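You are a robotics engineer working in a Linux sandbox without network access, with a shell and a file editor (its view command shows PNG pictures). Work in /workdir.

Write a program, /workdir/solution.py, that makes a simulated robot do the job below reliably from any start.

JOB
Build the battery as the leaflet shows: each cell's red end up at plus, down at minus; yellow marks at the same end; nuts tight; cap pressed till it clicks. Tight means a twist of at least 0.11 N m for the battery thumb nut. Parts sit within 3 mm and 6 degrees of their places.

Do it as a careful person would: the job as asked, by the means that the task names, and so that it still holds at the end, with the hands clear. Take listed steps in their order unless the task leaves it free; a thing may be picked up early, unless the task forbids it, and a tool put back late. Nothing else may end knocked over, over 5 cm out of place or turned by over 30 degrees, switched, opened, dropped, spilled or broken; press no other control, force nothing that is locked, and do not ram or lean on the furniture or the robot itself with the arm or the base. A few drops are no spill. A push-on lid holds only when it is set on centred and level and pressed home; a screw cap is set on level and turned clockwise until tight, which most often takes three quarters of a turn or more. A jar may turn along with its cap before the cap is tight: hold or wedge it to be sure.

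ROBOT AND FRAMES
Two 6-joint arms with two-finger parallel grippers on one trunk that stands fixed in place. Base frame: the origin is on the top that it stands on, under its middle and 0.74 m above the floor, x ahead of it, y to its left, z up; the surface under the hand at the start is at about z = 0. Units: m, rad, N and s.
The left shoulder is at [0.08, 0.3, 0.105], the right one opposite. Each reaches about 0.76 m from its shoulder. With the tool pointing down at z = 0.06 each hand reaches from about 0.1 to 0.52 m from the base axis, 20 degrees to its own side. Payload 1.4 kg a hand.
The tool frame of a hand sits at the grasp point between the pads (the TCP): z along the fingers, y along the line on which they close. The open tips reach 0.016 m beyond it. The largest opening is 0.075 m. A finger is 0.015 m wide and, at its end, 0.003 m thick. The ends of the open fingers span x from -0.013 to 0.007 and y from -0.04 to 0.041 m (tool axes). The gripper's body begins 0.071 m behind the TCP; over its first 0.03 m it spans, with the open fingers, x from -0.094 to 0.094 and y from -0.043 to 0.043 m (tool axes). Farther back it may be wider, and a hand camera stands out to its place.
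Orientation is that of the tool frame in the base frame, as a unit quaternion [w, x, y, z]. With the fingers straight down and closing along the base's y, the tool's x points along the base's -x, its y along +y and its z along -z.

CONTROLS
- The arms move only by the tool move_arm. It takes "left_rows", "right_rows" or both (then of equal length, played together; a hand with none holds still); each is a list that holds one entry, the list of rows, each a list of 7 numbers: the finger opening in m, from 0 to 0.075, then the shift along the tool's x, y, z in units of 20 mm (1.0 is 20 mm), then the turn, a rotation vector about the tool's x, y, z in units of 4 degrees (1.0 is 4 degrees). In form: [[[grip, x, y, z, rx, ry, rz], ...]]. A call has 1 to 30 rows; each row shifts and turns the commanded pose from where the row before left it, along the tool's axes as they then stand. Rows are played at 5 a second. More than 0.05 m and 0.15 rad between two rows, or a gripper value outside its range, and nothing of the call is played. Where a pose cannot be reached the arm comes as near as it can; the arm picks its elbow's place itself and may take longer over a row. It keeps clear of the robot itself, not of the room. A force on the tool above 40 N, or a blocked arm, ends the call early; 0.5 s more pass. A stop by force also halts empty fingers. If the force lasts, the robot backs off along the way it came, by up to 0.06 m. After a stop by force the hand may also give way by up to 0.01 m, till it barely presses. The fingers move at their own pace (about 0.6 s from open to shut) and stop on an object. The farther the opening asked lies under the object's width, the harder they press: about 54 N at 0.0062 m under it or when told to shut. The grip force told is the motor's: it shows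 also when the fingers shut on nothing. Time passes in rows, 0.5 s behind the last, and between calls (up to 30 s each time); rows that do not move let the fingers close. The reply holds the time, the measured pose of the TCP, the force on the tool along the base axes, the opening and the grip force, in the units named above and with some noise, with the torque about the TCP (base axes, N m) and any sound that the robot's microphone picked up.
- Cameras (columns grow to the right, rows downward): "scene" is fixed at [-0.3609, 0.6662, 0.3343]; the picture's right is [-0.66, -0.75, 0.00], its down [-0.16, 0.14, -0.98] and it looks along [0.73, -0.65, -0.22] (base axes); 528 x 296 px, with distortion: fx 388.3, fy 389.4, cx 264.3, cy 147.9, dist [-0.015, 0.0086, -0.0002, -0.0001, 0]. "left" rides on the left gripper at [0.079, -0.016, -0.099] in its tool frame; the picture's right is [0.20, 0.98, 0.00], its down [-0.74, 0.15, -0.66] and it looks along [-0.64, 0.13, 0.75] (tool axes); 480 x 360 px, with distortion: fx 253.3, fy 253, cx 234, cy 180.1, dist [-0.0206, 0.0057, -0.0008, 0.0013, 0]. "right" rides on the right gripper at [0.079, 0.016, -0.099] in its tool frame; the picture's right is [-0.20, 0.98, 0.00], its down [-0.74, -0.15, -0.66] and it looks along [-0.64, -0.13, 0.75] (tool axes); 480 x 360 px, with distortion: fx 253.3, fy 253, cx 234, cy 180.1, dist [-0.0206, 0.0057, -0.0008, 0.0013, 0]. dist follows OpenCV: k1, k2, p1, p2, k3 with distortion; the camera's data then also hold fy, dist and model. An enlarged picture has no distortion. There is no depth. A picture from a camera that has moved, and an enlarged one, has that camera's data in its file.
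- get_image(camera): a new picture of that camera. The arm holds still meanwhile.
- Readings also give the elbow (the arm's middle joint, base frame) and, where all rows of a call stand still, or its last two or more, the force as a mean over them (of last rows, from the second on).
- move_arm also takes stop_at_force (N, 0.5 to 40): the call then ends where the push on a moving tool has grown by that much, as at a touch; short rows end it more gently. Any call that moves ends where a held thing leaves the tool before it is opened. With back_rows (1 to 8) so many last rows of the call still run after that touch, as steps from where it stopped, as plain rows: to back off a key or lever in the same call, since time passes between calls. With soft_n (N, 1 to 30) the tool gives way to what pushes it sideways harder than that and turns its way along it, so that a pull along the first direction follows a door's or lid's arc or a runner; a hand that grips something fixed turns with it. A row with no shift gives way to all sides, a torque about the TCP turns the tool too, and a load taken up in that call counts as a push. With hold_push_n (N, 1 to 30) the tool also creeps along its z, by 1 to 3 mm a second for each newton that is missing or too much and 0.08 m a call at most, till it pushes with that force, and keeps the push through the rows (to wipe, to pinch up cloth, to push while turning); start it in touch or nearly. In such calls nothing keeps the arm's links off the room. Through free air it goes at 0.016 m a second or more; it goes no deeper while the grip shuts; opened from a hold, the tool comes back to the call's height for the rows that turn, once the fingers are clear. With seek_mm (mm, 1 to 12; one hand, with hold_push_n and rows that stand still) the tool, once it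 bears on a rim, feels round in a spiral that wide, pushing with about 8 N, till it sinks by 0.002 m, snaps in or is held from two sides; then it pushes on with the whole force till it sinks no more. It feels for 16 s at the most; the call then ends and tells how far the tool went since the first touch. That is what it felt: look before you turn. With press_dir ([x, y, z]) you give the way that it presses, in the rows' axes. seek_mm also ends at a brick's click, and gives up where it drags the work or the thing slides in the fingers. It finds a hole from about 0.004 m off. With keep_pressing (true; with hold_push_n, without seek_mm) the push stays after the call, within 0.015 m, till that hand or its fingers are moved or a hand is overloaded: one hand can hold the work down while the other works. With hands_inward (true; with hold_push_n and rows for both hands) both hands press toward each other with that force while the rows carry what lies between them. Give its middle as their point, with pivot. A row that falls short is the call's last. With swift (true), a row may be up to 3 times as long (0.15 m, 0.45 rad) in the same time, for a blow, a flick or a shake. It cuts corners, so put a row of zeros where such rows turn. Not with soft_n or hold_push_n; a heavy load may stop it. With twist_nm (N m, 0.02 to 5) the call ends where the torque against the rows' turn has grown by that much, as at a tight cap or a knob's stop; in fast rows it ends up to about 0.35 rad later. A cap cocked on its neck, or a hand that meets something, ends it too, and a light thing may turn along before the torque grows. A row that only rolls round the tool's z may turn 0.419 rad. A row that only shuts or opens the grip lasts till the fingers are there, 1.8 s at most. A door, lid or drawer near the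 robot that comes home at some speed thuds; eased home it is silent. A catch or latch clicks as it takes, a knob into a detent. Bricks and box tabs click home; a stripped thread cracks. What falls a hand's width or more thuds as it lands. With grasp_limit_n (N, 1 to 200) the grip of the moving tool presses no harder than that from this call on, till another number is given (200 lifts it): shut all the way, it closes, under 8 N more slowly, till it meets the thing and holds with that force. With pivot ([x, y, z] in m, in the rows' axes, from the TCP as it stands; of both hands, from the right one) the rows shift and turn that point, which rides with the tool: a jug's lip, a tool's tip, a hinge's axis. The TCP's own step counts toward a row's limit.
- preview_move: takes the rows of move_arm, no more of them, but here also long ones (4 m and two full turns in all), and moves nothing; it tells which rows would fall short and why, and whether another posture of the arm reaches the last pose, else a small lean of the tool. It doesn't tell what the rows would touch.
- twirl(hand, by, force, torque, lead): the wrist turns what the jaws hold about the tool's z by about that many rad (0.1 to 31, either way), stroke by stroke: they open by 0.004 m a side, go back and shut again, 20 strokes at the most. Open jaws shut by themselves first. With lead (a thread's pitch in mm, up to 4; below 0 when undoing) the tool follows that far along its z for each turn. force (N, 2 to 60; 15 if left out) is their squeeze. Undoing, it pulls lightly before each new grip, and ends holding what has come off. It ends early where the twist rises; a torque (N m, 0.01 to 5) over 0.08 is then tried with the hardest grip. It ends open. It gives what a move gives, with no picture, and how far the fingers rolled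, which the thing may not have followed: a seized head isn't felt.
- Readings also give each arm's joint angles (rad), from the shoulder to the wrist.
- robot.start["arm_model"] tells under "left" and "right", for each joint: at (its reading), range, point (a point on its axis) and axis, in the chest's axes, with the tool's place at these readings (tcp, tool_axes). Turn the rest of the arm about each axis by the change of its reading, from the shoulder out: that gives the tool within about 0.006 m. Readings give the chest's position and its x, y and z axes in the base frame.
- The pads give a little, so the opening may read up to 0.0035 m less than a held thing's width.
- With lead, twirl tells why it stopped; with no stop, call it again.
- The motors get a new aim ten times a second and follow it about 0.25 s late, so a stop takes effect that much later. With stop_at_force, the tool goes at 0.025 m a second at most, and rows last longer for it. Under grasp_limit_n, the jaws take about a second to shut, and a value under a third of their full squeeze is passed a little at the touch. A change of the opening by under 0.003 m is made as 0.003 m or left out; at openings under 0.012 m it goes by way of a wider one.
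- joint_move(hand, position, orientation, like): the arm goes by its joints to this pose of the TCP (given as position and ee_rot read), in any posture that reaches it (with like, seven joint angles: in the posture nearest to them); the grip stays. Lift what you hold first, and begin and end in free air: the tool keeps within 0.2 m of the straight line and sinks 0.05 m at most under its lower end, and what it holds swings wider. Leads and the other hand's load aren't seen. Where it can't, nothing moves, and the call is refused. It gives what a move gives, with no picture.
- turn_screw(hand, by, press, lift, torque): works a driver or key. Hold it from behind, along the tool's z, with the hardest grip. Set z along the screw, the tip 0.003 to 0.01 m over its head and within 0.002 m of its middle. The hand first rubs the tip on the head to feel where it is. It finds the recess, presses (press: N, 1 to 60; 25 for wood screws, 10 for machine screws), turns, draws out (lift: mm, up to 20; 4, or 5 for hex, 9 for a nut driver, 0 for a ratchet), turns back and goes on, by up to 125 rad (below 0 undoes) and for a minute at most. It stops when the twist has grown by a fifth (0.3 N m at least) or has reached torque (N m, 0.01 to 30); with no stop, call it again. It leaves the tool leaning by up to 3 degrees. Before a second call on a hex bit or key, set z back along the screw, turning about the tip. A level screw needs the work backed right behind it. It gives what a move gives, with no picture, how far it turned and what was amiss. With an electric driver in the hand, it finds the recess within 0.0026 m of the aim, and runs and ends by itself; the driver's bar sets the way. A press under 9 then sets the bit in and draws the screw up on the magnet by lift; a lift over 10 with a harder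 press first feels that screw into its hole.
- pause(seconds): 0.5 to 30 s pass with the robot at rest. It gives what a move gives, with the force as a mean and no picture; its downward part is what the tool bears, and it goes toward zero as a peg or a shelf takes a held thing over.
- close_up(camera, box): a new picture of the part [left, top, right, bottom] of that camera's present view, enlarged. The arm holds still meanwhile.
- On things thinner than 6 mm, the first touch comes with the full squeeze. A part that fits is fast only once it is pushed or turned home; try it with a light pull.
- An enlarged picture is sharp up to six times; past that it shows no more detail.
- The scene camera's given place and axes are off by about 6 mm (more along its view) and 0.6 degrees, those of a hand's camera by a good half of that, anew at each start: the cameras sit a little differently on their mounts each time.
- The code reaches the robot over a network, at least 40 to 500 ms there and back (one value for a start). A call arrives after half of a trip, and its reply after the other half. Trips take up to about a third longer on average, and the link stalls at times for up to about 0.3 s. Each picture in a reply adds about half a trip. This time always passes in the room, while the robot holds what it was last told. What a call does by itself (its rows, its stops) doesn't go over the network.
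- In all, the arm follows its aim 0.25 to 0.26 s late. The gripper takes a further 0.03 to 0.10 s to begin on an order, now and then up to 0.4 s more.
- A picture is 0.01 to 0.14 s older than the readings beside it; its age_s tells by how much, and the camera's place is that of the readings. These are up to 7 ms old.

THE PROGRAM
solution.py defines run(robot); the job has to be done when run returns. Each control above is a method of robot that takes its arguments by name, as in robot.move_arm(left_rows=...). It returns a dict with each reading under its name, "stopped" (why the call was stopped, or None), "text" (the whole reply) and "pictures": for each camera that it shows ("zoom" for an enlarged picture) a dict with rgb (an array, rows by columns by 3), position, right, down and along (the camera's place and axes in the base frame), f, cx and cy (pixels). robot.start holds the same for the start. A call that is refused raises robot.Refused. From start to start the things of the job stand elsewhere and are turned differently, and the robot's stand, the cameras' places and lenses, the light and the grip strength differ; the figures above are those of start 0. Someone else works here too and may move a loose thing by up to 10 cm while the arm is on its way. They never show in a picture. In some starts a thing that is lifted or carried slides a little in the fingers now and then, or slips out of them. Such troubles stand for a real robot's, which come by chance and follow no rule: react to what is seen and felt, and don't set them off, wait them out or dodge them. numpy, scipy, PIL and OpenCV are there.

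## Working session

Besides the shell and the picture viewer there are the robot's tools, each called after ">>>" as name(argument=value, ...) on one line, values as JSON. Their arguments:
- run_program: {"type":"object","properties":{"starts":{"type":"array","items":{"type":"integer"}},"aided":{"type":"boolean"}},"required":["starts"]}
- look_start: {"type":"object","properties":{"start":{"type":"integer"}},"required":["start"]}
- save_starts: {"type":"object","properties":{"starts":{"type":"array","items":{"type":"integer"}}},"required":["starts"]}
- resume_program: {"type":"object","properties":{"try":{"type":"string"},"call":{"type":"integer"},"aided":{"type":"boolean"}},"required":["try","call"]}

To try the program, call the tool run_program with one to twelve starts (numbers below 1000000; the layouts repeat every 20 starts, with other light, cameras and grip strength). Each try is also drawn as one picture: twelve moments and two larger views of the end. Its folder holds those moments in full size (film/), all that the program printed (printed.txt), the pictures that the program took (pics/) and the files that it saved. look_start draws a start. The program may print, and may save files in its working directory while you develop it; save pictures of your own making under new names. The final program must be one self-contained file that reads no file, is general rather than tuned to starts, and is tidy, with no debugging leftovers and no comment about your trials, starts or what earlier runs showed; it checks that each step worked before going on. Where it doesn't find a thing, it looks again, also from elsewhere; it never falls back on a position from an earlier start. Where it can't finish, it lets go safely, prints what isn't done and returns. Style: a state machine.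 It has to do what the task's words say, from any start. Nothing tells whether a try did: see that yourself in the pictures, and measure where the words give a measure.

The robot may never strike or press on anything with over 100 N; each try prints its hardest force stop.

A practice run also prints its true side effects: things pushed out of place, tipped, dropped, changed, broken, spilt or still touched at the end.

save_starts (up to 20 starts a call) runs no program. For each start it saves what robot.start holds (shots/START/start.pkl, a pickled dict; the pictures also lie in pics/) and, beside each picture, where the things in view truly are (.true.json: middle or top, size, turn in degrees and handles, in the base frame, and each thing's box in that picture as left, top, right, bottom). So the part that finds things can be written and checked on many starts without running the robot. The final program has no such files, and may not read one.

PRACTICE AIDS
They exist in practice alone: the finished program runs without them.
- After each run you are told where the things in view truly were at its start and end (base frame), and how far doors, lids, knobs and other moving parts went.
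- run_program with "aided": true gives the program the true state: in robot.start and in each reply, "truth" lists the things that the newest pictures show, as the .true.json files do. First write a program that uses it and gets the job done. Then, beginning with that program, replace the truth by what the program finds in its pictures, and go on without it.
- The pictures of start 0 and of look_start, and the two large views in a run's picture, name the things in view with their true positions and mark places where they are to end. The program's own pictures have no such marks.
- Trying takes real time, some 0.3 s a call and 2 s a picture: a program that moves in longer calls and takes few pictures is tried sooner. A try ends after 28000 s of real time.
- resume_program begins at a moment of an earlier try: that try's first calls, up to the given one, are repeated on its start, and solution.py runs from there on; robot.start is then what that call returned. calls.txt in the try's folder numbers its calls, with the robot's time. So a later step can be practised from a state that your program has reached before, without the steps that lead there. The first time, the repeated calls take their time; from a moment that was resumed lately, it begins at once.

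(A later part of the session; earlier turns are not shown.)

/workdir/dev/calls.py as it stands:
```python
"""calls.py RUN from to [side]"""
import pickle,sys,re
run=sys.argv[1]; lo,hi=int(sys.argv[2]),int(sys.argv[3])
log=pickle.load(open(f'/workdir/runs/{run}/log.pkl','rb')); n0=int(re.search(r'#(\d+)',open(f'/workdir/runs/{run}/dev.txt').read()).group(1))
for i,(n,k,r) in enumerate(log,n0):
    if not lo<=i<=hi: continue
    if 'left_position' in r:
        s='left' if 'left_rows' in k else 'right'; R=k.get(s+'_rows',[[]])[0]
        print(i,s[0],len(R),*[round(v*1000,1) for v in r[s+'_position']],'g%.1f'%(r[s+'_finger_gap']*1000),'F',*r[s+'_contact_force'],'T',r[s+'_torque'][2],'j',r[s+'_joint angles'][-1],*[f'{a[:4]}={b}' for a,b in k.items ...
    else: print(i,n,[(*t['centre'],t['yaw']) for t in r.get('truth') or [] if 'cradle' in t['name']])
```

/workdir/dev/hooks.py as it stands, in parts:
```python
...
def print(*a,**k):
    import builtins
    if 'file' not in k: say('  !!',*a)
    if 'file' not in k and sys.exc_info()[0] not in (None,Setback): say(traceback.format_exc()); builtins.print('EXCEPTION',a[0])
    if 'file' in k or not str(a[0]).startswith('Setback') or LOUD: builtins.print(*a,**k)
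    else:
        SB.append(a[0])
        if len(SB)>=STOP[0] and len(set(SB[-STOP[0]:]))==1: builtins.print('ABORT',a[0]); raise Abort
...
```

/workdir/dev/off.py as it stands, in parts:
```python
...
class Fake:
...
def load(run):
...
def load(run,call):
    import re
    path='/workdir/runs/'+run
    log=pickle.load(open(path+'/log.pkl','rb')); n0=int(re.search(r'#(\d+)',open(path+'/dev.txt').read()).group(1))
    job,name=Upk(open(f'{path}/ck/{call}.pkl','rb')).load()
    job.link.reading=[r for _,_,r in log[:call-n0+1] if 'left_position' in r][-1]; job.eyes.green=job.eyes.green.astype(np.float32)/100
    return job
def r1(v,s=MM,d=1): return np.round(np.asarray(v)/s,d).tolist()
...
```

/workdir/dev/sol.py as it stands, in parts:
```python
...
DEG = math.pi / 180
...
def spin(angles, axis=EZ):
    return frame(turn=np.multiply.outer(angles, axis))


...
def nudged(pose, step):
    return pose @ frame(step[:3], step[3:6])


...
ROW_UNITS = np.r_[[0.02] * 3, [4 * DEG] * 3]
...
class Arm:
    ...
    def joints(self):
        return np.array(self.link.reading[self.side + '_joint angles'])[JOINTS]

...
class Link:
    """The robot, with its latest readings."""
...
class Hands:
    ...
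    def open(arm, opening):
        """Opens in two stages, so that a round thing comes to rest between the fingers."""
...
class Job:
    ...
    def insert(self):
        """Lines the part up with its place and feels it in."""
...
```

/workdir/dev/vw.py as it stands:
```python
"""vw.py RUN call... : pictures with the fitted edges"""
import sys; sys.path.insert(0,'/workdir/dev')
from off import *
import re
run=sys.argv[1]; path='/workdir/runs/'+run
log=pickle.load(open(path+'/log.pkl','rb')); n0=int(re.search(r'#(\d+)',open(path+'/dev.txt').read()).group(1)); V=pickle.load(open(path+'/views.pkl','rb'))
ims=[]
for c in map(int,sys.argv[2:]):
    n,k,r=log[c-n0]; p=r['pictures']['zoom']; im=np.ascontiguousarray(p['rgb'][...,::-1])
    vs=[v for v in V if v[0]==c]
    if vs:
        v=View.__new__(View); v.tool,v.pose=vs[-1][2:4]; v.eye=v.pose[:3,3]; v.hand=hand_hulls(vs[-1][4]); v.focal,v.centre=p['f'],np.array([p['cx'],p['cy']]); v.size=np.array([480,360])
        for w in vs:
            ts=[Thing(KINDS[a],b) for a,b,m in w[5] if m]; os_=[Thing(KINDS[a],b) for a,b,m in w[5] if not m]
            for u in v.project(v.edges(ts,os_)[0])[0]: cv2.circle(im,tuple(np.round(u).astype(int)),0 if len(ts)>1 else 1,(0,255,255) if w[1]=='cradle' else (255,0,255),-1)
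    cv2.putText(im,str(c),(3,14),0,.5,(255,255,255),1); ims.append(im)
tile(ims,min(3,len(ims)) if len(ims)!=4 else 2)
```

>>> run_program(starts=[180,181,182,184,185,187,196])

```text
start 180: the program ran to its end; ended at 2202 s after 1656 calls; force stops 0; side effects: none; picture: runs/073_start180/film.png
truly, at the start (base frame, m): cell cradle middle [0.316, 0.117, 0.048], turned -63.0 degrees; round cell middle [0.218, 0.432, 0.039], turned 145.0 degrees; round cell middle [0.281, 0.441, 0.039], turned -111.0 degrees; round cell middle [0.256, 0.359, 0.039], turned -85.0 degrees; round cell middle [0.316, 0.364, 0.039], turned -85.0 degrees; round cell middle [0.275, 0.324, 0.039], turned 21.0 degrees; round cell middle [0.369, 0.241, 0.035], turned -107.0 degrees; link bar middle [0.122, -0.119, 0.005], turned -138.0 degrees; link bar middle [0.183, -0.02, 0.005], turned -99.0 degrees; top holder middle [0.272, -0.08, 0.011], turned -90.0 degrees; terminal block middle [0.322, -0.178, 0.015], turned -90.0 degrees; battery cover middle [0.362, -0.08, 0.009], turned -90.0 degrees; battery thumb nut middle [0.38, -0.178, 0.01], turned -90.0 degrees; battery thumb nut middle [0.38, -0.226, 0.01], turned -90.0 degrees; dust cap middle [0.216, -0.063, 0.011], turned 70.0 degrees; cell tray middle [0.278, 0.361, 0.01], turned -85.0 degrees
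truly, at the end (base frame, m): cell cradle middle [0.304, 0.115, 0.048], turned -83.0 degrees; round cell middle [0.313, 0.141, 0.039], turned 32.0 degrees; round cell middle [0.317, 0.116, 0.039], turned -142.0 degrees; top holder middle [0.305, 0.114, 0.074], turned -82.0 degrees; battery cover middle [0.305, 0.115, 0.086], turned -82.0 degrees; battery thumb nut middle [0.311, 0.063, 0.096], turned -178.0 degrees; battery thumb nut middle [0.298, 0.166, 0.096], turned -153.0 degrees; dust cap middle [0.307, 0.093, 0.098], turned 98.0 degrees; cell tray middle [0.278, 0.361, 0.01], turned -85.0 degrees; battery kit tray middle [0.304, -0.13, 0.005], turned -90.0 degrees; battery leaflet middle [0.563, 0.082, 0.133], turned -84.0 degrees
The battery is built.
2 setbacks

start 181: the program ran to its end; ended at 2766 s after 1906 calls; force stops 0; side effects: none; picture: runs/073_start181/film.png
truly, at the start (base frame, m): cell cradle middle [0.322, 0.08, 0.048], turned -144.0 degrees; round cell middle [0.272, 0.402, 0.039], turned -90.0 degrees; round cell middle [0.332, 0.403, 0.039], turned -90.0 degrees; round cell middle [0.206, 0.351, 0.035], turned 69.0 degrees; round cell middle [0.332, 0.345, 0.039], turned -90.0 degrees; round cell middle [0.245, 0.237, 0.035], turned 125.0 degrees; round cell middle [0.332, 0.287, 0.039], turned -90.0 degrees; link bar middle [0.272, -0.231, 0.009], turned -20.0 degrees; top holder middle [0.27, -0.09, 0.011], turned -89.0 degrees; terminal block middle [0.319, -0.22, 0.015], turned -170.0 degrees; battery cover middle [0.36, -0.089, 0.009], turned -89.0 degrees; battery thumb nut middle [0.38, -0.186, 0.01], turned -89.0 degrees; battery thumb nut middle [0.426, -0.261, 0.006], turned -143.0 degrees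; dust cap middle [0.399, -0.218, 0.011], turned -100.0 degrees; cell tray middle [0.294, 0.345, 0.01], turned -90.0 degrees; battery leaflet middle [0.536, 0.125, 0.133], turned -92.0 degrees
truly, at the end (base frame, m): cell cradle middle [0.303, 0.105, 0.048], turned -180.0 degrees; round cell middle [0.278, 0.118, 0.039], turned 166.0 degrees; round cell middle [0.278, 0.093, 0.039], turned 54.0 degrees; round cell middle [0.328, 0.118, 0.039], turned -95.0 degrees; round cell middle [0.328, 0.093, 0.039], turned 147.0 degrees; round cell middle [0.303, 0.118, 0.039], turned -129.0 degrees; top holder middle [0.303, 0.105, 0.074], turned -180.0 degrees; battery cover middle [0.303, 0.105, 0.086], turned -180.0 degrees; battery thumb nut middle [0.251, 0.105, 0.096], turned -74.0 degrees; battery thumb nut middle [0.355, 0.105, 0.097], turned 82.0 degrees; dust cap middle [0.282, 0.104, 0.098], turned 0.0 degrees; cell tray middle [0.292, 0.345, 0.01], turned -90.0 degrees; battery kit tray middle [0.303, -0.14, 0.005], turned -89.0 degrees; battery leaflet middle [0.536, 0.125, 0.133], turned -92.0 degrees
The battery is built.
1 setbacks

start 182: the program ran to its end; ended at 80 s after 45 calls; force stops 0; side effects: none; picture: runs/073_start182/film.png
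truly, at the start (base frame, m): cell cradle middle [0.284, 0.196, 0.048], turned 99.0 degrees; round cell middle [0.233, 0.413, 0.039], turned -27.0 degrees; round cell middle [0.332, 0.453, 0.039], turned -90.0 degrees; round cell middle [0.207, 0.36, 0.035], turned 134.0 degrees; round cell middle [0.332, 0.395, 0.039], turned -90.0 degrees; round cell middle [0.272, 0.338, 0.039], turned -90.0 degrees; round cell middle [0.332, 0.338, 0.039], turned -90.0 degrees; link bar middle [0.131, -0.076, 0.005], turned 81.0 degrees; link bar middle [0.279, -0.181, 0.009], turned 2.0 degrees; top holder middle [0.264, -0.036, 0.011], turned -84.0 degrees; terminal block middle [0.324, -0.128, 0.015], turned -84.0 degrees; battery cover middle [0.353, -0.026, 0.009], turned -84.0 degrees; battery thumb nut middle [0.382, -0.122, 0.01], turned -84.0 degrees; battery thumb nut middle [0.387, -0.169, 0.01], turned -84.0 degrees; dust cap middle [0.268, -0.129, 0.011], turned -13.0 degrees; battery kit tray middle [0.301, -0.082, 0.005], turned -84.0 degrees
truly, at the end (base frame, m): cell cradle middle [0.284, 0.196, 0.048], turned 99.0 degrees; round cell middle [0.233, 0.413, 0.039], turned -27.0 degrees; round cell middle [0.332, 0.453, 0.039], turned -90.0 degrees; round cell middle [0.207, 0.36, 0.035], turned 134.0 degrees; round cell middle [0.332, 0.395, 0.039], turned -90.0 degrees; round cell middle [0.272, 0.338, 0.039], turned -90.0 degrees; round cell middle [0.332, 0.338, 0.039], turned -90.0 degrees; link bar middle [0.279, -0.181, 0.009], turned 2.0 degrees; top holder middle [0.264, -0.036, 0.011], turned -84.0 degrees; terminal block middle [0.324, -0.128, 0.015], turned -84.0 degrees; battery cover middle [0.353, -0.026, 0.009], turned -84.0 degrees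; battery thumb nut middle [0.382, -0.122, 0.01], turned -84.0 degrees; battery thumb nut middle [0.387, -0.169, 0.01], turned -84.0 degrees; dust cap middle [0.268, -0.129, 0.011], turned -13.0 degrees; cell tray middle [0.294, 0.395, 0.01], turned -90.0 degrees; battery kit tray middle [0.301, -0.082, 0.005], turned -84.0 degrees
ABORT Setback: the left arm was kept from its goal.
6 setbacks

start 184: the program ran to its end; ended at 2450 s after 1737 calls; force stops 0; side effects: none; picture: runs/073_start184/film.png
truly, at the start (base frame, m): cell cradle middle [0.272, 0.072, 0.048], turned -156.0 degrees; round cell middle [0.257, 0.405, 0.039], turned -91.0 degrees; round cell middle [0.291, 0.4, 0.039], turned 87.0 degrees; round cell middle [0.255, 0.347, 0.039], turned -91.0 degrees; round cell middle [0.296, 0.362, 0.039], turned -38.0 degrees; round cell middle [0.254, 0.29, 0.039], turned -91.0 degrees; round cell middle [0.314, 0.288, 0.039], turned -91.0 degrees; link bar middle [0.189, -0.268, 0.005], turned -48.0 degrees; link bar middle [0.423, -0.269, 0.005], turned -103.0 degrees; top holder middle [0.251, -0.068, 0.011], turned -93.0 degrees; terminal block middle [0.257, -0.222, 0.015], turned 119.0 degrees; battery cover middle [0.362, -0.08, 0.009], turned -90.0 degrees; battery thumb nut middle [0.425, -0.207, 0.006], turned -102.0 degrees; battery thumb nut middle [0.368, -0.224, 0.01], turned 138.0 degrees; dust cap middle [0.272, -0.18, 0.011], turned -142.0 degrees; battery leaflet middle [0.507, 0.238, 0.133], turned -83.0 degrees
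truly, at the end (base frame, m): cell cradle middle [0.272, 0.088, 0.048], turned 172.0 degrees; round cell middle [0.295, 0.072, 0.039], turned -64.0 degrees; top holder middle [0.272, 0.087, 0.074], turned 172.0 degrees; battery cover middle [0.272, 0.087, 0.086], turned 172.0 degrees; battery thumb nut middle [0.324, 0.08, 0.097], turned -32.0 degrees; battery thumb nut middle [0.221, 0.095, 0.096], turned 165.0 degrees; dust cap middle [0.251, 0.09, 0.098], turned 172.0 degrees; cell tray middle [0.277, 0.347, 0.01], turned -91.0 degrees; battery kit tray middle [0.304, -0.13, 0.005], turned -90.0 degrees; battery leaflet middle [0.507, 0.238, 0.133], turned -83.0 degrees
The battery is built.
1 setbacks

start 185: the program ran to its end; ended at 2610 s after 1685 calls; force stops 0; side effects: none; picture: runs/073_start185/film.png
truly, at the start (base frame, m): cell cradle middle [0.295, 0.123, 0.048], turned -22.0 degrees; round cell middle [0.238, 0.408, 0.039], turned 106.0 degrees; round cell middle [0.348, 0.384, 0.039], turned 123.0 degrees; round cell middle [0.242, 0.343, 0.039], turned 129.0 degrees; round cell middle [0.332, 0.345, 0.039], turned -90.0 degrees; round cell middle [0.248, 0.298, 0.039], turned -112.0 degrees; round cell middle [0.332, 0.288, 0.039], turned -90.0 degrees; link bar middle [0.142, -0.229, 0.005], turned 21.0 degrees; top holder middle [0.272, -0.08, 0.011], turned -90.0 degrees; terminal block middle [0.322, -0.178, 0.015], turned -90.0 degrees; battery cover middle [0.362, -0.08, 0.009], turned -90.0 degrees; battery thumb nut middle [0.38, -0.178, 0.01], turned -90.0 degrees; battery thumb nut middle [0.419, -0.265, 0.008], turned 15.0 degrees; dust cap middle [0.382, -0.229, 0.011], turned 81.0 degrees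; cell tray middle [0.294, 0.345, 0.01], turned -90.0 degrees; battery leaflet middle [0.558, 0.165, 0.133], turned -96.0 degrees
truly, at the end (base frame, m): cell cradle middle [0.296, 0.126, 0.048], turned -45.0 degrees; round cell middle [0.322, 0.117, 0.039], turned 70.0 degrees; round cell middle [0.27, 0.135, 0.039], turned 142.0 degrees; round cell middle [0.287, 0.152, 0.039], turned 57.0 degrees; round cell middle [0.305, 0.134, 0.039], turned -89.0 degrees; top holder middle [0.296, 0.126, 0.074], turned -45.0 degrees; battery cover middle [0.296, 0.126, 0.086], turned -45.0 degrees; battery thumb nut middle [0.333, 0.089, 0.096], turned 126.0 degrees; battery thumb nut middle [0.259, 0.162, 0.096], turned 175.0 degrees; dust cap middle [0.312, 0.11, 0.098], turned -44.0 degrees; cell tray middle [0.294, 0.345, 0.01], turned -90.0 degrees; battery kit tray middle [0.304, -0.13, 0.005], turned -90.0 degrees; battery leaflet middle [0.558, 0.165, 0.133], turned -96.0 degrees
The battery is built.
4 setbacks

start 187: the program ran to its end; ended at 2842 s after 1851 calls; force stops 0; side effects: none; picture: runs/073_start187/film.png
truly, at the start (base frame, m): cell cradle middle [0.294, 0.104, 0.048], turned 150.0 degrees; round cell middle [0.3, 0.407, 0.039], turned -92.0 degrees; round cell middle [0.36, 0.405, 0.039], turned -92.0 degrees; round cell middle [0.298, 0.349, 0.039], turned -92.0 degrees; round cell middle [0.358, 0.348, 0.039], turned -92.0 degrees; round cell middle [0.316, 0.275, 0.039], turned 166.0 degrees; round cell middle [0.356, 0.29, 0.039], turned -92.0 degrees; link bar middle [0.264, -0.204, 0.009], turned -84.0 degrees; top holder middle [0.256, -0.086, 0.011], turned -84.0 degrees; terminal block middle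 [0.316, -0.178, 0.015], turned -84.0 degrees; battery cover middle [0.345, -0.077, 0.009], turned -84.0 degrees; battery thumb nut middle [0.37, -0.265, 0.006], turned 72.0 degrees; battery thumb nut middle [0.339, -0.225, 0.01], turned -150.0 degrees; dust cap middle [0.42, -0.203, 0.007], turned -166.0 degrees; cell tray middle [0.32, 0.349, 0.01], turned -92.0 degrees; battery leaflet middle [0.554, 0.191, 0.133], turned -88.0 degrees
truly, at the end (base frame, m): round cell middle [0.27, 0.142, 0.039], turned -75.0 degrees; round cell middle [0.294, 0.15, 0.039], turned -68.0 degrees; round cell middle [0.311, 0.103, 0.039], turned -74.0 degrees; round cell middle [0.302, 0.127, 0.039], turned -28.0 degrees; top holder middle [0.291, 0.123, 0.074], turned 109.0 degrees; battery cover middle [0.291, 0.123, 0.086], turned 109.0 degrees; battery thumb nut middle [0.274, 0.172, 0.096], turned 79.0 degrees; dust cap middle [0.283, 0.143, 0.098], turned 109.0 degrees; cell tray middle [0.319, 0.348, 0.01], turned -92.0 degrees; battery kit tray middle [0.293, -0.132, 0.005], turned -84.0 degrees; battery leaflet middle [0.554, 0.191, 0.133], turned -88.0 degrees
The battery is built.
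4 setbacks

start 196: the program ran to its end; ended at 1793 s after 1277 calls; force stops 0; side effects: none; picture: runs/073_start196/film.png
truly, at the start (base frame, m): cell cradle middle [0.332, -0.186, 0.048], turned 170.0 degrees; round cell middle [0.12, -0.018, 0.039], turned -45.0 degrees; round cell middle [0.162, 0.024, 0.039], turned -45.0 degrees; round cell middle [0.161, -0.059, 0.039], turned -45.0 degrees; round cell middle [0.208, 0.011, 0.039], turned -120.0 degrees; round cell middle [0.201, -0.099, 0.039], turned -45.0 degrees; round cell middle [0.244, -0.057, 0.039], turned -45.0 degrees; link bar middle [0.396, -0.606, 0.005], turned 90.0 degrees; link bar middle [0.445, -0.424, 0.009], turned -13.0 degrees; top holder middle [0.461, -0.359, 0.011], turned -45.0 degrees; terminal block middle [0.609, -0.378, 0.015], turned 52.0 degrees; battery cover middle [0.525, -0.296, 0.009], turned -45.0 degrees; battery thumb nut middle [0.668, -0.349, 0.006], turned 92.0 degrees; battery thumb nut middle [0.637, -0.288, 0.006], turned 170.0 degrees; dust cap middle [0.44, -0.256, 0.007], turned -45.0 degrees; battery kit tray middle [0.519, -0.372, 0.005], turned -45.0 degrees
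truly, at the end (base frame, m): cell cradle middle [0.332, -0.186, 0.048], turned 170.0 degrees; round cell middle [0.31, -0.169, 0.039], turned -118.0 degrees; round cell middle [0.306, -0.194, 0.039], turned -156.0 degrees; top holder middle [0.332, -0.186, 0.074], turned 170.0 degrees; terminal block middle [0.31, -0.183, 0.088], turned -10.0 degrees; battery cover middle [0.332, -0.186, 0.086], turned 170.0 degrees; battery thumb nut middle [0.674, -0.348, 0.009], turned 118.0 degrees; battery thumb nut middle [0.281, -0.177, 0.097], turned 29.0 degrees; dust cap middle [0.44, -0.256, 0.007], turned -45.0 degrees; battery kit tray middle [0.518, -0.372, 0.005], turned -45.0 degrees; battery leaflet middle [0.53, -0.034, 0.133], turned -38.0 degrees; cell tray middle [0.176, -0.043, 0.01], turned -45.0 degrees
ABORT Setback: no way was found to grip the thumb nut.
11 setbacks
```

```bash
cd /workdir; cut -c1-200 runs/073_start182/dev.txt; python3 dev/calls.py 073_start182 12 45; python3 - <<'EOF'
import pickle
log=pickle.load(open('/workdir/runs/073_start182/log.pkl','rb'))
for i,(n,k,r) in enumerate(log):
    if 'out of reach' in r.get('text',''): print(i,r['text'][:420].replace('\n',' | '), r['left_joint angles'])
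EOF
```

```text
survey #0 t0 r0 
calibrate #16 t30 r23 
  !! Setback: the right arm was kept from its goal.
recover #28 t56 r32 
survey #28 t56 r32 
  !! Setback: the left arm was kept from its goal.
recover #33 t62 r34 
survey #33 t62 r34 
  !! Setback: the left arm was kept from its goal.
recover #34 t64 r34 
survey #34 t64 r34 
  !! Setback: the left arm was kept from its goal.
recover #39 t71 r36 
survey #39 t71 r36 
  !! Setback: the left arm was kept from its goal.
recover #40 t72 r37 
survey #40 t72 r37 
  !! Setback: the left arm was kept from its goal.
end #45 r39
12 r 6 99.0 -153.3 216.9 g75.1 F 0.3 -1.0 -2.7 T 0.06 j 0.0 
13 close_up []
14 r 11 212.2 -297.0 219.8 g75.1 F 0.8 3.0 -0.1 T -0.1 j 0.031 
15 l 10 260.5 207.1 241.6 g75.1 F 2.7 0.5 3.5 T 0.06 j 0.716 
16 close_up []
17 l 30 334.6 148.4 200.2 g75.1 F -0.4 2.8 -1.3 T -0.03 j -1.888 
18 l 2 335.6 143.3 203.5 g75.1 F 0.5 -0.7 -0.5 T 0.01 j -1.936 
19 close_up []
20 close_up []
21 l 22 95.9 108.5 192.3 g75.1 F 0.7 0.0 0.4 T -0.01 j 1.356 
22 close_up []
23 close_up []
24 l 14 352.5 152.0 220.6 g75.1 F 0.5 -0.4 0.3 T 0.0 j 1.81 
25 close_up []
26 close_up []
27 l 12 132.7 434.0 217.6 g75.1 F 3.0 1.3 3.5 T 0.1 j 0.003 
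28 r 22 239.2 142.9 266.0 g75.1 F 5.3 1.2 4.0 T 0.03 j -1.616 
29 l 2 132.4 433.0 217.0 g75.1 F 0.3 -0.8 -0.8 T -0.01 j 0.003 
30 close_up []
31 l 14 198.0 230.3 218.3 g75.1 F 7.5 10.2 -3.7 T 0.18 j 0.009 
32 close_up []
33 l 7 194.0 222.9 218.7 g75.1 F 14.2 14.6 -3.3 T 0.43 j 0.044 
34 l 14 199.3 328.3 203.5 g75.1 F 0.6 -0.4 1.5 T -0.02 j -0.005 
35 l 8 135.2 432.3 216.9 g75.1 F 4.2 -3.3 -1.4 T 0.02 j 0.002 
36 close_up []
37 l 13 209.3 245.9 218.9 g73.8 F 8.6 11.4 -3.9 T 0.38 j -0.016 
38 close_up []
39 l 8 200.0 231.5 218.9 g73.4 F 13.5 15.3 -6.8 T 0.34 j -0.017 
40 l 14 197.7 261.6 209.0 g74.8 F 1.2 1.4 0.8 T 0.02 j -0.017 
41 l 11 130.7 428.8 213.4 g75.1 F 4.1 -2.2 -0.2 T 0.02 j -0.017 
42 close_up []
43 l 13 209.0 243.2 218.2 g73.8 F 8.6 12.7 -3.5 T 0.33 j -0.01 
44 close_up []
45 l 8 202.3 229.4 219.1 g73.4 F 13.3 13.5 -4.5 T 0.29 j -0.016 
28 t: 56.3 | left_position: [0.1331, 0.4338, 0.2173] | left_ee_rot: [0.147, -0.508, 0.845, 0.083] | left_contact_force: [1.2, 0.7, 1.1] | left_torque: [0.06, 0.0, 0.02] | left_finger_gap: 0.0751 | left_grip_force: 0.0 | left_joint angles: [-1.079, -0.501, 0.0, 1.806, 1.496, 1.564, 0.003] | left_elbow: [0.0099, 0.2061, 0.3369] | right_position: [0.2392, 0.1429, 0.266] | right_ee_rot: [-0.235, 0.942, -0.107, 0.214] | right_contact_force: [5.3, [-1.079, -0.501, 0.0, 1.806, 1.496, 1.564, 0.003]
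33 t: 61.9 | left_position: [0.194, 0.2229, 0.2187] | left_ee_rot: [0.18, 0.292, 0.939, 0.01] | left_contact_force: [14.2, 14.6, -3.3] | left_torque: [-1.3, 1.06, 0.43] | left_finger_gap: 0.0751 | left_grip_force: 0.2 | left_joint angles: [0.67, -0.492, 0.0, 1.803, 1.499, 1.719, 0.044] | left_elbow: [-0.022, 0.365, 0.3378] | left hand out of reach, approached as far as the arm can: row 1 (row 1: the arm would meet the other arm; short by [0.67, -0.492, 0.0, 1.803, 1.499, 1.719, 0.044]
34 t: 64.1 | left_position: [0.1993, 0.3283, 0.2035] | left_ee_rot: [0.122, -0.112, 0.986, 0.0] | left_contact_force: [0.6, -0.4, 1.5] | left_torque: [-0.04, 0.0, -0.02] | left_finger_gap: 0.0751 | left_grip_force: 0.1 | left_joint angles: [-0.234, -0.476, 0.0, 1.847, 1.529, 1.541, -0.005] | left_elbow: [-0.0381, 0.277, 0.3399] | left hand out of reach, approached as far as the arm can: row 8 (row 8: joint 4 at its end (1 is at the shoul [-0.234, -0.476, 0.0, 1.847, 1.529, 1.541, -0.005]
39 t: 70.8 | left_position: [0.2, 0.2315, 0.2189] | left_ee_rot: [0.184, 0.314, 0.93, 0.038] | left_contact_force: [13.5, 15.3, -6.8] | left_torque: [-0.69, 0.54, 0.34] | left_finger_gap: 0.0734 | left_grip_force: 0.0 | left_joint angles: [0.665, -0.49, 0.0, 1.806, 1.497, 1.763, -0.017] | left_elbow: [-0.0217, 0.3639, 0.3381] | left hand out of reach, approached as far as the arm can: row 2 (row 2: the arm would meet the other arm; short [0.665, -0.49, 0.0, 1.806, 1.497, 1.763, -0.017]
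40 t: 72.3 | left_position: [0.1977, 0.2616, 0.209] | left_ee_rot: [0.137, 0.122, 0.982, -0.037] | left_contact_force: [1.2, 1.4, 0.8] | left_torque: [-0.09, 0.05, 0.02] | left_finger_gap: 0.0748 | left_grip_force: 0.0 | left_joint angles: [0.225, -0.499, 0.0, 1.838, 1.522, 1.525, -0.017] | left_elbow: [-0.044, 0.3241, 0.3371] | left hand out of reach, approached as far as the arm can: row 4 (row 4: joint 4 at its end (1 is at the should [0.225, -0.499, 0.0, 1.838, 1.522, 1.525, -0.017]
45 t: 79.5 | left_position: [0.2023, 0.2294, 0.2191] | left_ee_rot: [0.187, 0.311, 0.931, 0.034] | left_contact_force: [13.3, 13.5, -4.5] | left_torque: [-0.6, 0.49, 0.29] | left_finger_gap: 0.0734 | left_grip_force: 0.1 | left_joint angles: [0.661, -0.487, 0.0, 1.805, 1.487, 1.758, -0.016] | left_elbow: [-0.022, 0.3629, 0.3382] | left hand out of reach, approached as far as the arm can: row 2 (row 2: the arm would meet the other arm; sh [0.661, -0.487, 0.0, 1.805, 1.487, 1.758, -0.016]
```

```bash
cd /workdir && grep -n '!!' runs/073_start196/dev.txt; grep -A200 'choose_part.*thumb nut 2' runs/073_start196/dev.txt | grep -v 'refit cradle\|^    run\|recover\|choose_part' | cut -c1-150 | tail -70
```

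```text
239:  !! Setback: the link bar 2 did not go in.
269:  !! Setback: the fingers missed the terminal block.
278:  !! Setback: the fingers missed the terminal block.
287:  !! Setback: the fingers missed the terminal block.
296:  !! Setback: the fingers missed the terminal block.
414:  !! Setback: the fingers missed the thumb nut.
422:  !! Setback: no way was found to grip the thumb nut.
431:  !! Setback: no way was found to grip the thumb nut.
438:  !! Setback: no way was found to grip the thumb nut.
447:  !! Setback: no way was found to grip the thumb nut.
454:  !! Setback: no way was found to grip the thumb nut.
run_down #1091 t1379 r764 
take #1235 t1609 r919 
   plan thumb nut r45(67,-34) r45(29,-31) r0(29,-31) r0(38,-19)
   #1238 refit nut 0.89 n61 [6.6, 3.3, 1.3] [-0.2, -0.2, -0.0] 
  !! Setback: the fingers missed the thumb nut.
examine #1251 t1632 r929 
   #1256 examined [675.0, -334.0, 7.0] thumb nut 0.76 at [675.0, -336.0, 12.0] lean 88
right #1256 t1642 r935 
free #1256 t1642 r984 
  !! Setback: no way was found to grip the thumb nut.
examine #1256 t1642 r984 
   #1260 examined [675.0, -336.0, 12.0] thumb nut 0.76 at [676.0, -337.0, 9.0] lean 87
right #1260 t1679 r996 
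free #1260 t1679 r1054 
   nudge None
  !! Setback: no way was found to grip the thumb nut.
   #1266 examined [679.0, -342.0, 0.0] thumb nut 0.78 at [677.0, -337.0, 10.0] lean 90
   stock cradle(328,-183,47)0.79 tray(519,-364,5)0.00 tray(169,-41,10)0.00 cell(301,-191,38)0.91 cell(330,-170,38)0.81 cell(355,-174,38)0.86 cell(326,
right #1266 t1716 r1071 
free #1266 t1716 r1118 
  !! Setback: no way was found to grip the thumb nut.
examine #1266 t1716 r1118 
   #1271 examined [677.0, -337.0, 10.0] thumb nut 0.81 at [675.0, -338.0, 11.0] lean 91
right #1271 t1755 r1132 
free #1271 t1755 r1191 
   nudge None
  !! Setback: no way was found to grip the thumb nut.
   #1277 examined [679.0, -334.0, 0.0] thumb nut 0.70 at [674.0, -336.0, 11.0] lean 92
   stock cradle(328,-183,47)0.79 tray(519,-364,5)0.00 tray(169,-41,10)0.00 cell(301,-191,38)0.91 cell(330,-170,38)0.81 cell(355,-174,38)0.86 cell(326,
right #1277 t1793 r1208 
free #1277 t1793 r1257 
  !! Setback: no way was found to grip the thumb nut.
end #1277 r1257
```

```bash
cd /workdir && sed -n 264,305p runs/073_start196/dev.txt | grep -v 'recover\|choose\|^examine' | cut -c1-140; cat > tmp/st.py <<'EOF'
"""commanded step vs measured step"""
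import sys; sys.path.insert(0,'/workdir/dev')
from off import *
run,lo,hi=sys.argv[1],int(sys.argv[2]),int(sys.argv[3])
log=pickle.load(open(f'/workdir/runs/{run}/log.pkl','rb')); link=Link(Fake(log[0][2])); last=None; cmd=None
for i,(n,k,r) in enumerate(log):
    if 'left_position' not in r: continue
    if lo<=i<=hi:
        arm=link.arms['right_rows' in k]; link.reading=last; p0=p=arm.read_pose
        for row in k[arm.side+'_rows'][0]: p=nudged(p,np.array(row[1:])*ROW_UNITS)
        link.reading=r; p1=arm.read_pose; R=spin(-math.atan2(*(p1[:3,3]-arm.foot)[1::-1]))[:3,:3]
        print(i,len(k[arm.side+'_rows'][0]),'dt%.1f'%(r['t']-last['t']),'cmd',r1(R@(p-p0)[:3,3]),'got',r1(R@(p1-p0)[:3,3]),'z',r1(p1[2,3]),'g',r1(arm.gap),'F',r1(R@r[arm.side+'_contact_force'],1),'j',r1(arm.joints[1:4],DEG))
    last=r
EOF
python3 tmp/st.py 073_start196 1237 1251
```

```text
   #791 refit bar 0.98 n44 [0.0, -0.3, 0.1] [-2.4, -1.3, 0.1] 
take #791 t989 r564 
   plan terminal block r31(61,-37) r30(25,-24) r0(25,-24) r0(31,-18)
   #794 refit block 0.99 n110 [0.1, -2.0, 0.5] [-1.8, 0.5, -0.2] 
  !! Setback: the fingers missed the terminal block.
   #812 examined [611.0, -371.0, 16.0] terminal block 0.81 at [608.0, -369.0, 18.0] lean 0
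take #812 t1020 r581 
   plan terminal block r30(61,-37) r30(25,-24) r0(25,-24) r0(31,-18)
   #815 refit block 1.00 n110 [1.9, -2.7, 0.6] [-1.1, -0.2, 0.0] 
  !! Setback: the fingers missed the terminal block.
   #834 examined [610.0, -372.0, 16.0] terminal block 0.87 at [608.0, -370.0, 17.0] lean 0
take #834 t1056 r596 
   plan terminal block r30(61,-37) r30(25,-24) r0(25,-24) r0(31,-18)
   #837 refit block 0.99 n110 [2.0, -2.1, 0.7] [-0.9, -0.3, -0.3] 
  !! Setback: the fingers missed the terminal block.
   #855 examined [610.0, -372.0, 16.0] terminal block 0.84 at [610.0, -370.0, 16.0] lean 2
take #855 t1090 r610 
   plan terminal block r32(61,-37) r30(25,-24) r0(25,-24) r0(31,-18)
   #858 refit block 0.97 n105 [1.3, -2.5, 0.4] [-0.6, -0.2, 0.1] 
  !! Setback: the fingers missed the terminal block.
   #876 examined [611.0, -373.0, 16.0] terminal block 0.84 at [607.0, -373.0, 18.0] lean 3
take #876 t1122 r624 
   plan terminal block r32(61,-37) r30(25,-24) r0(25,-24) r0(31,-18)
   #879 refit block 0.89 n105 [1.4, -1.7, 0.3] [0.1, -0.5, -0.1] 
   #887 hold block 0.87 n67 [-0.5, -0.4, -0.4] [0.9, 0.0, 0.4] 
1237 17 dt4.4 cmd [377.6, -143.5, -93.7] got [374.6, -144.7, -89.1] z 41.7 g 24.0 F [8.2, -0.2, 0.4] j [50.4, 58.6, 34.4]
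1239 3 dt1.4 cmd [18.7, 10.0, -15.3] got [21.7, 8.2, -14.3] z 27.4 g 24.0 F [-8.7, 0.7, -0.6] j [57.1, 49.8, 35.7]
1240 1 dt0.9 cmd [-3.1, 4.7, -0.8] got [-0.8, 5.8, -0.9] z 26.5 g 24.0 F [-6.6, 0.4, -1.1] j [56.9, 50.5, 35.1]
1241 1 dt0.8 cmd [1.9, 1.7, -4.8] got [0.4, 1.9, -0.8] z 25.7 g 24.0 F [-3.1, 0.8, 0.5] j [57.0, 50.6, 34.9]
1242 1 dt0.8 cmd [0.8, -0.7, -3.3] got [1.2, 0.9, -2.7] z 23.0 g 24.0 F [-3.0, 0.6, 0.8] j [57.9, 49.2, 35.7]
1243 1 dt0.8 cmd [1.2, -0.4, -2.8] got [0.7, -1.0, -1.8] z 21.2 g 24.0 F [-0.7, -0.4, 0.7] j [58.2, 48.9, 35.7]
1244 1 dt0.8 cmd [1.2, 1.2, -1.8] got [1.1, 1.3, -5.8] z 15.4 g 24.0 F [-0.6, 0.6, 1.0] j [58.6, 49.4, 34.8]
1245 1 dt0.9 cmd [2.6, 1.3, 1.3] got [2.8, -0.8, 1.0] z 16.4 g 24.0 F [4.4, -1.1, 1.7] j [59.3, 48.0, 35.2]
1246 2 dt1.2 cmd [0.0, 0.0, 0.0] got [-0.4, 0.6, -1.1] z 15.3 g 11.5 F [-0.8, 0.4, 1.0] j [59.4, 48.1, 35.1]
1247 2 dt1.0 cmd [0.0, 0.0, 0.0] got [0.2, 0.0, 0.0] z 15.3 g 24.6 F [-2.3, -0.3, 0.3] j [59.4, 48.0, 35.1]
1248 3 dt1.2 cmd [0.0, 0.0, 0.0] got [0.0, 0.0, 0.0] z 15.3 g 24.6 F [-2.7, 0.4, 0.3] j [59.4, 48.0, 35.1]
1249 4 dt1.4 cmd [-17.3, -12.1, 21.3] got [-17.0, -9.9, 13.2] z 28.5 g 24.6 F [6.7, 0.1, -0.7] j [54.1, 54.6, 34.8]
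1250 1 dt0.9 cmd [-0.3, -5.0, 7.9] got [-2.5, -6.2, 5.6] z 34.1 g 24.6 F [-8.3, 1.9, -2.5] j [53.2, 55.1, 35.3]
1251 16 dt3.8 cmd [2.4, -1.6, 92.5] got [2.4, -0.3, 103.0] z 137.1 g 24.6 F [-7.4, 0.7, -1.1] j [57.1, 24.9, 59.1]
```

```bash
cd /workdir && python3 tmp/st.py 073_start196 793 803; echo; python3 tmp/st.py 073_start196 816 826; echo;  python3 tmp/st.py 073_start196 838 846; echo;  python3 tmp/st.py 073_start196 880 885; python3 dev/vw.py 073_start196 794 815 887 1238 >/dev/null; grep -o 'right hand out of reach.*' <(python3 -c "
import pickle
print(pickle.load(open('/workdir/runs/073_start182/log.pkl','rb'))[28][2]['text'])") | cut -c1-600
```

```text
793 15 dt3.9 cmd [267.4, -159.3, -59.3] got [268.4, -158.0, -55.2] z 59.0 g 19.8 F [-1.3, 0.7, -0.1] j [48.1, 53.3, 52.5]
795 3 dt1.5 cmd [6.6, -7.4, -17.5] got [5.2, -5.7, -19.1] z 39.9 g 19.8 F [-12.6, -0.9, -2.0] j [50.1, 54.2, 49.9]
796 1 dt0.8 cmd [1.6, -1.8, 1.6] got [2.8, -1.1, 2.8] z 42.7 g 19.8 F [-3.4, 0.3, -0.3] j [50.6, 52.8, 50.4]
797 1 dt0.9 cmd [1.6, -2.5, -7.2] got [2.5, -2.6, -5.5] z 37.2 g 19.8 F [-1.5, -0.1, -0.2] j [51.1, 53.1, 49.4]
798 1 dt0.8 cmd [0.0, -0.3, -2.8] got [-0.6, -1.2, -5.0] z 32.2 g 19.8 F [3.7, 0.8, 1.0] j [52.0, 52.5, 49.9]
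799 1 dt0.8 cmd [2.4, -0.3, -1.6] got [1.0, 0.3, -1.9] z 30.3 g 19.8 F [-4.0, 0.1, 0.0] j [52.4, 52.1, 49.9]
800 1 dt0.8 cmd [2.0, -1.0, -0.8] got [2.8, -1.2, -2.6] z 27.7 g 19.8 F [-12.4, -0.6, -0.9] j [52.4, 52.9, 48.4]
801 2 dt1.2 cmd [0.0, 0.0, 0.0] got [0.2, -0.1, 0.3] z 28.0 g 14.7 F [1.3, 0.4, 0.3] j [52.4, 52.9, 48.3]
802 2 dt1.3 cmd [0.0, 0.0, 0.0] got [0.0, 0.0, 0.0] z 28.0 g 20.5 F [1.0, 0.0, -0.1] j [52.4, 52.9, 48.3]
803 3 dt1.2 cmd [0.0, 0.0, 0.0] got [0.0, 0.0, 0.0] z 28.0 g 20.5 F [-0.3, -0.1, 0.4] j [52.4, 52.9, 48.3]

816 3 dt1.5 cmd [9.4, -3.7, -23.6] got [11.4, -2.1, -20.6] z 44.4 g 20.5 F [3.0, 0.3, 1.3] j [49.9, 53.7, 49.6]
817 1 dt0.8 cmd [-1.9, -2.5, -3.0] got [-2.5, -1.8, -5.7] z 38.7 g 20.5 F [-4.9, -1.3, -1.3] j [50.4, 53.8, 49.9]
818 1 dt0.9 cmd [3.4, -2.6, -3.4] got [3.3, -1.6, -3.7] z 35.0 g 20.5 F [-6.5, -0.5, -0.7] j [51.8, 52.2, 50.4]
819 1 dt0.8 cmd [1.0, -3.1, -1.4] got [1.1, -3.5, -1.0] z 34.0 g 20.5 F [11.0, 0.5, 0.9] j [51.6, 52.8, 49.6]
820 1 dt0.8 cmd [1.1, -0.1, -2.3] got [0.4, -0.2, -0.8] z 33.2 g 20.5 F [-1.1, -0.4, 0.7] j [51.7, 52.8, 49.4]
821 1 dt1.0 cmd [1.1, -0.1, -2.3] got [1.4, -0.6, -2.5] z 30.7 g 20.5 F [11.8, 0.8, 1.1] j [52.0, 52.9, 48.8]
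822 1 dt0.9 cmd [0.5, 0.0, -1.3] got [-0.1, 0.4, -3.8] z 26.9 g 20.5 F [-11.5, -0.2, -2.7] j [52.7, 52.4, 49.1]
823 2 dt1.2 cmd [0.0, 0.0, 0.0] got [0.9, -0.3, 0.7] z 27.6 g 14.7 F [1.4, -0.2, 0.7] j [52.6, 52.5, 48.8]
824 2 dt1.2 cmd [0.0, 0.0, 0.0] got [-1.2, -0.1, -2.7] z 24.9 g 20.5 F [2.2, 0.1, 0.7] j [52.5, 53.3, 48.3]
825 3 dt1.2 cmd [0.0, 0.0, 0.0] got [0.0, -0.1, 0.0] z 24.9 g 20.5 F [1.4, 0.3, 1.2] j [52.5, 53.3, 48.3]
826 4 dt1.4 cmd [-12.9, 8.0, 25.9] got [-11.1, 6.7, 22.9] z 47.8 g 20.5 F [5.8, 0.4, 0.7] j [48.8, 54.7, 50.7]

838 3 dt1.5 cmd [7.8, -1.7, -18.7] got [7.0, -3.0, -20.0] z 40.1 g 20.5 F [-12.9, -0.9, -3.0] j [50.3, 53.6, 50.3]
839 1 dt0.9 cmd [1.0, 1.2, 1.5] got [3.4, 2.4, -0.3] z 39.8 g 20.5 F [3.3, -0.5, 2.1] j [50.4, 53.9, 49.1]
840 1 dt0.8 cmd [0.6, -2.9, -4.4] got [-0.3, -1.8, -2.0] z 37.8 g 20.5 F [-1.9, 0.0, 0.3] j [50.8, 53.4, 49.5]
841 1 dt0.8 cmd [0.4, -2.5, -2.0] got [1.1, -1.3, -0.8] z 37.0 g 20.5 F [0.1, 0.0, 1.1] j [51.0, 53.4, 49.2]
842 1 dt0.8 cmd [0.1, -2.4, -2.1] got [1.1, -3.1, -2.0] z 35.0 g 20.5 F [-12.6, 0.7, -1.5] j [51.2, 53.4, 48.9]
843 1 dt0.9 cmd [0.4, -0.2, -2.6] got [-0.6, -0.1, -3.0] z 32.0 g 20.5 F [-8.1, 0.3, -1.0] j [51.5, 53.4, 48.9]
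844 1 dt0.8 cmd [2.0, -0.8, -1.6] got [1.9, -0.5, -2.5] z 29.5 g 20.5 F [-7.0, 0.0, -1.2] j [52.3, 52.5, 49.1]
845 2 dt1.2 cmd [0.0, 0.0, 0.0] got [1.1, 0.3, -0.3] z 29.2 g 14.4 F [2.7, 0.7, 1.4] j [52.2, 52.7, 48.6]
846 2 dt1.2 cmd [0.0, 0.0, 0.0] got [-0.4, -0.5, -0.1] z 29.1 g 20.5 F [-1.6, -0.5, -0.1] j [52.3, 52.7, 48.7]

880 3 dt1.4 cmd [9.3, -8.5, -21.6] got [9.3, -8.4, -20.4] z 42.7 g 20.5 F [4.1, 1.0, 1.5] j [49.1, 55.6, 48.4]
881 1 dt0.9 cmd [3.4, -1.9, -7.1] got [4.0, -1.6, -9.6] z 33.1 g 20.5 F [-12.8, -0.3, -2.1] j [50.6, 55.1, 47.6]
882 1 dt0.8 cmd [1.7, -1.5, -1.6] got [3.2, -1.3, -0.5] z 32.6 g 20.5 F [-5.0, 0.4, -0.7] j [51.3, 54.0, 47.7]
883 1 dt0.8 cmd [-0.7, -0.7, -2.9] got [-0.1, -1.3, -1.8] z 30.8 g 20.5 F [-1.2, -1.1, 0.7] j [51.3, 54.3, 47.4]
884 2 dt1.3 cmd [0.0, 0.0, 0.0] got [0.2, 0.1, 0.1] z 30.9 g 6.7 F [-1.4, 1.0, 0.8] j [51.3, 54.3, 47.3]
885 5 dt1.6 cmd [0.3, -0.3, 30.0] got [0.1, -0.8, 28.0] z 58.9 g 6.7 F [-3.2, -0.1, -1.0] j [52.1, 46.5, 54.7]
right hand out of reach, approached as far as the arm can: row 21 (row 21: the arm would meet the other arm; short by 0.003 m and 0.017 rad)
```

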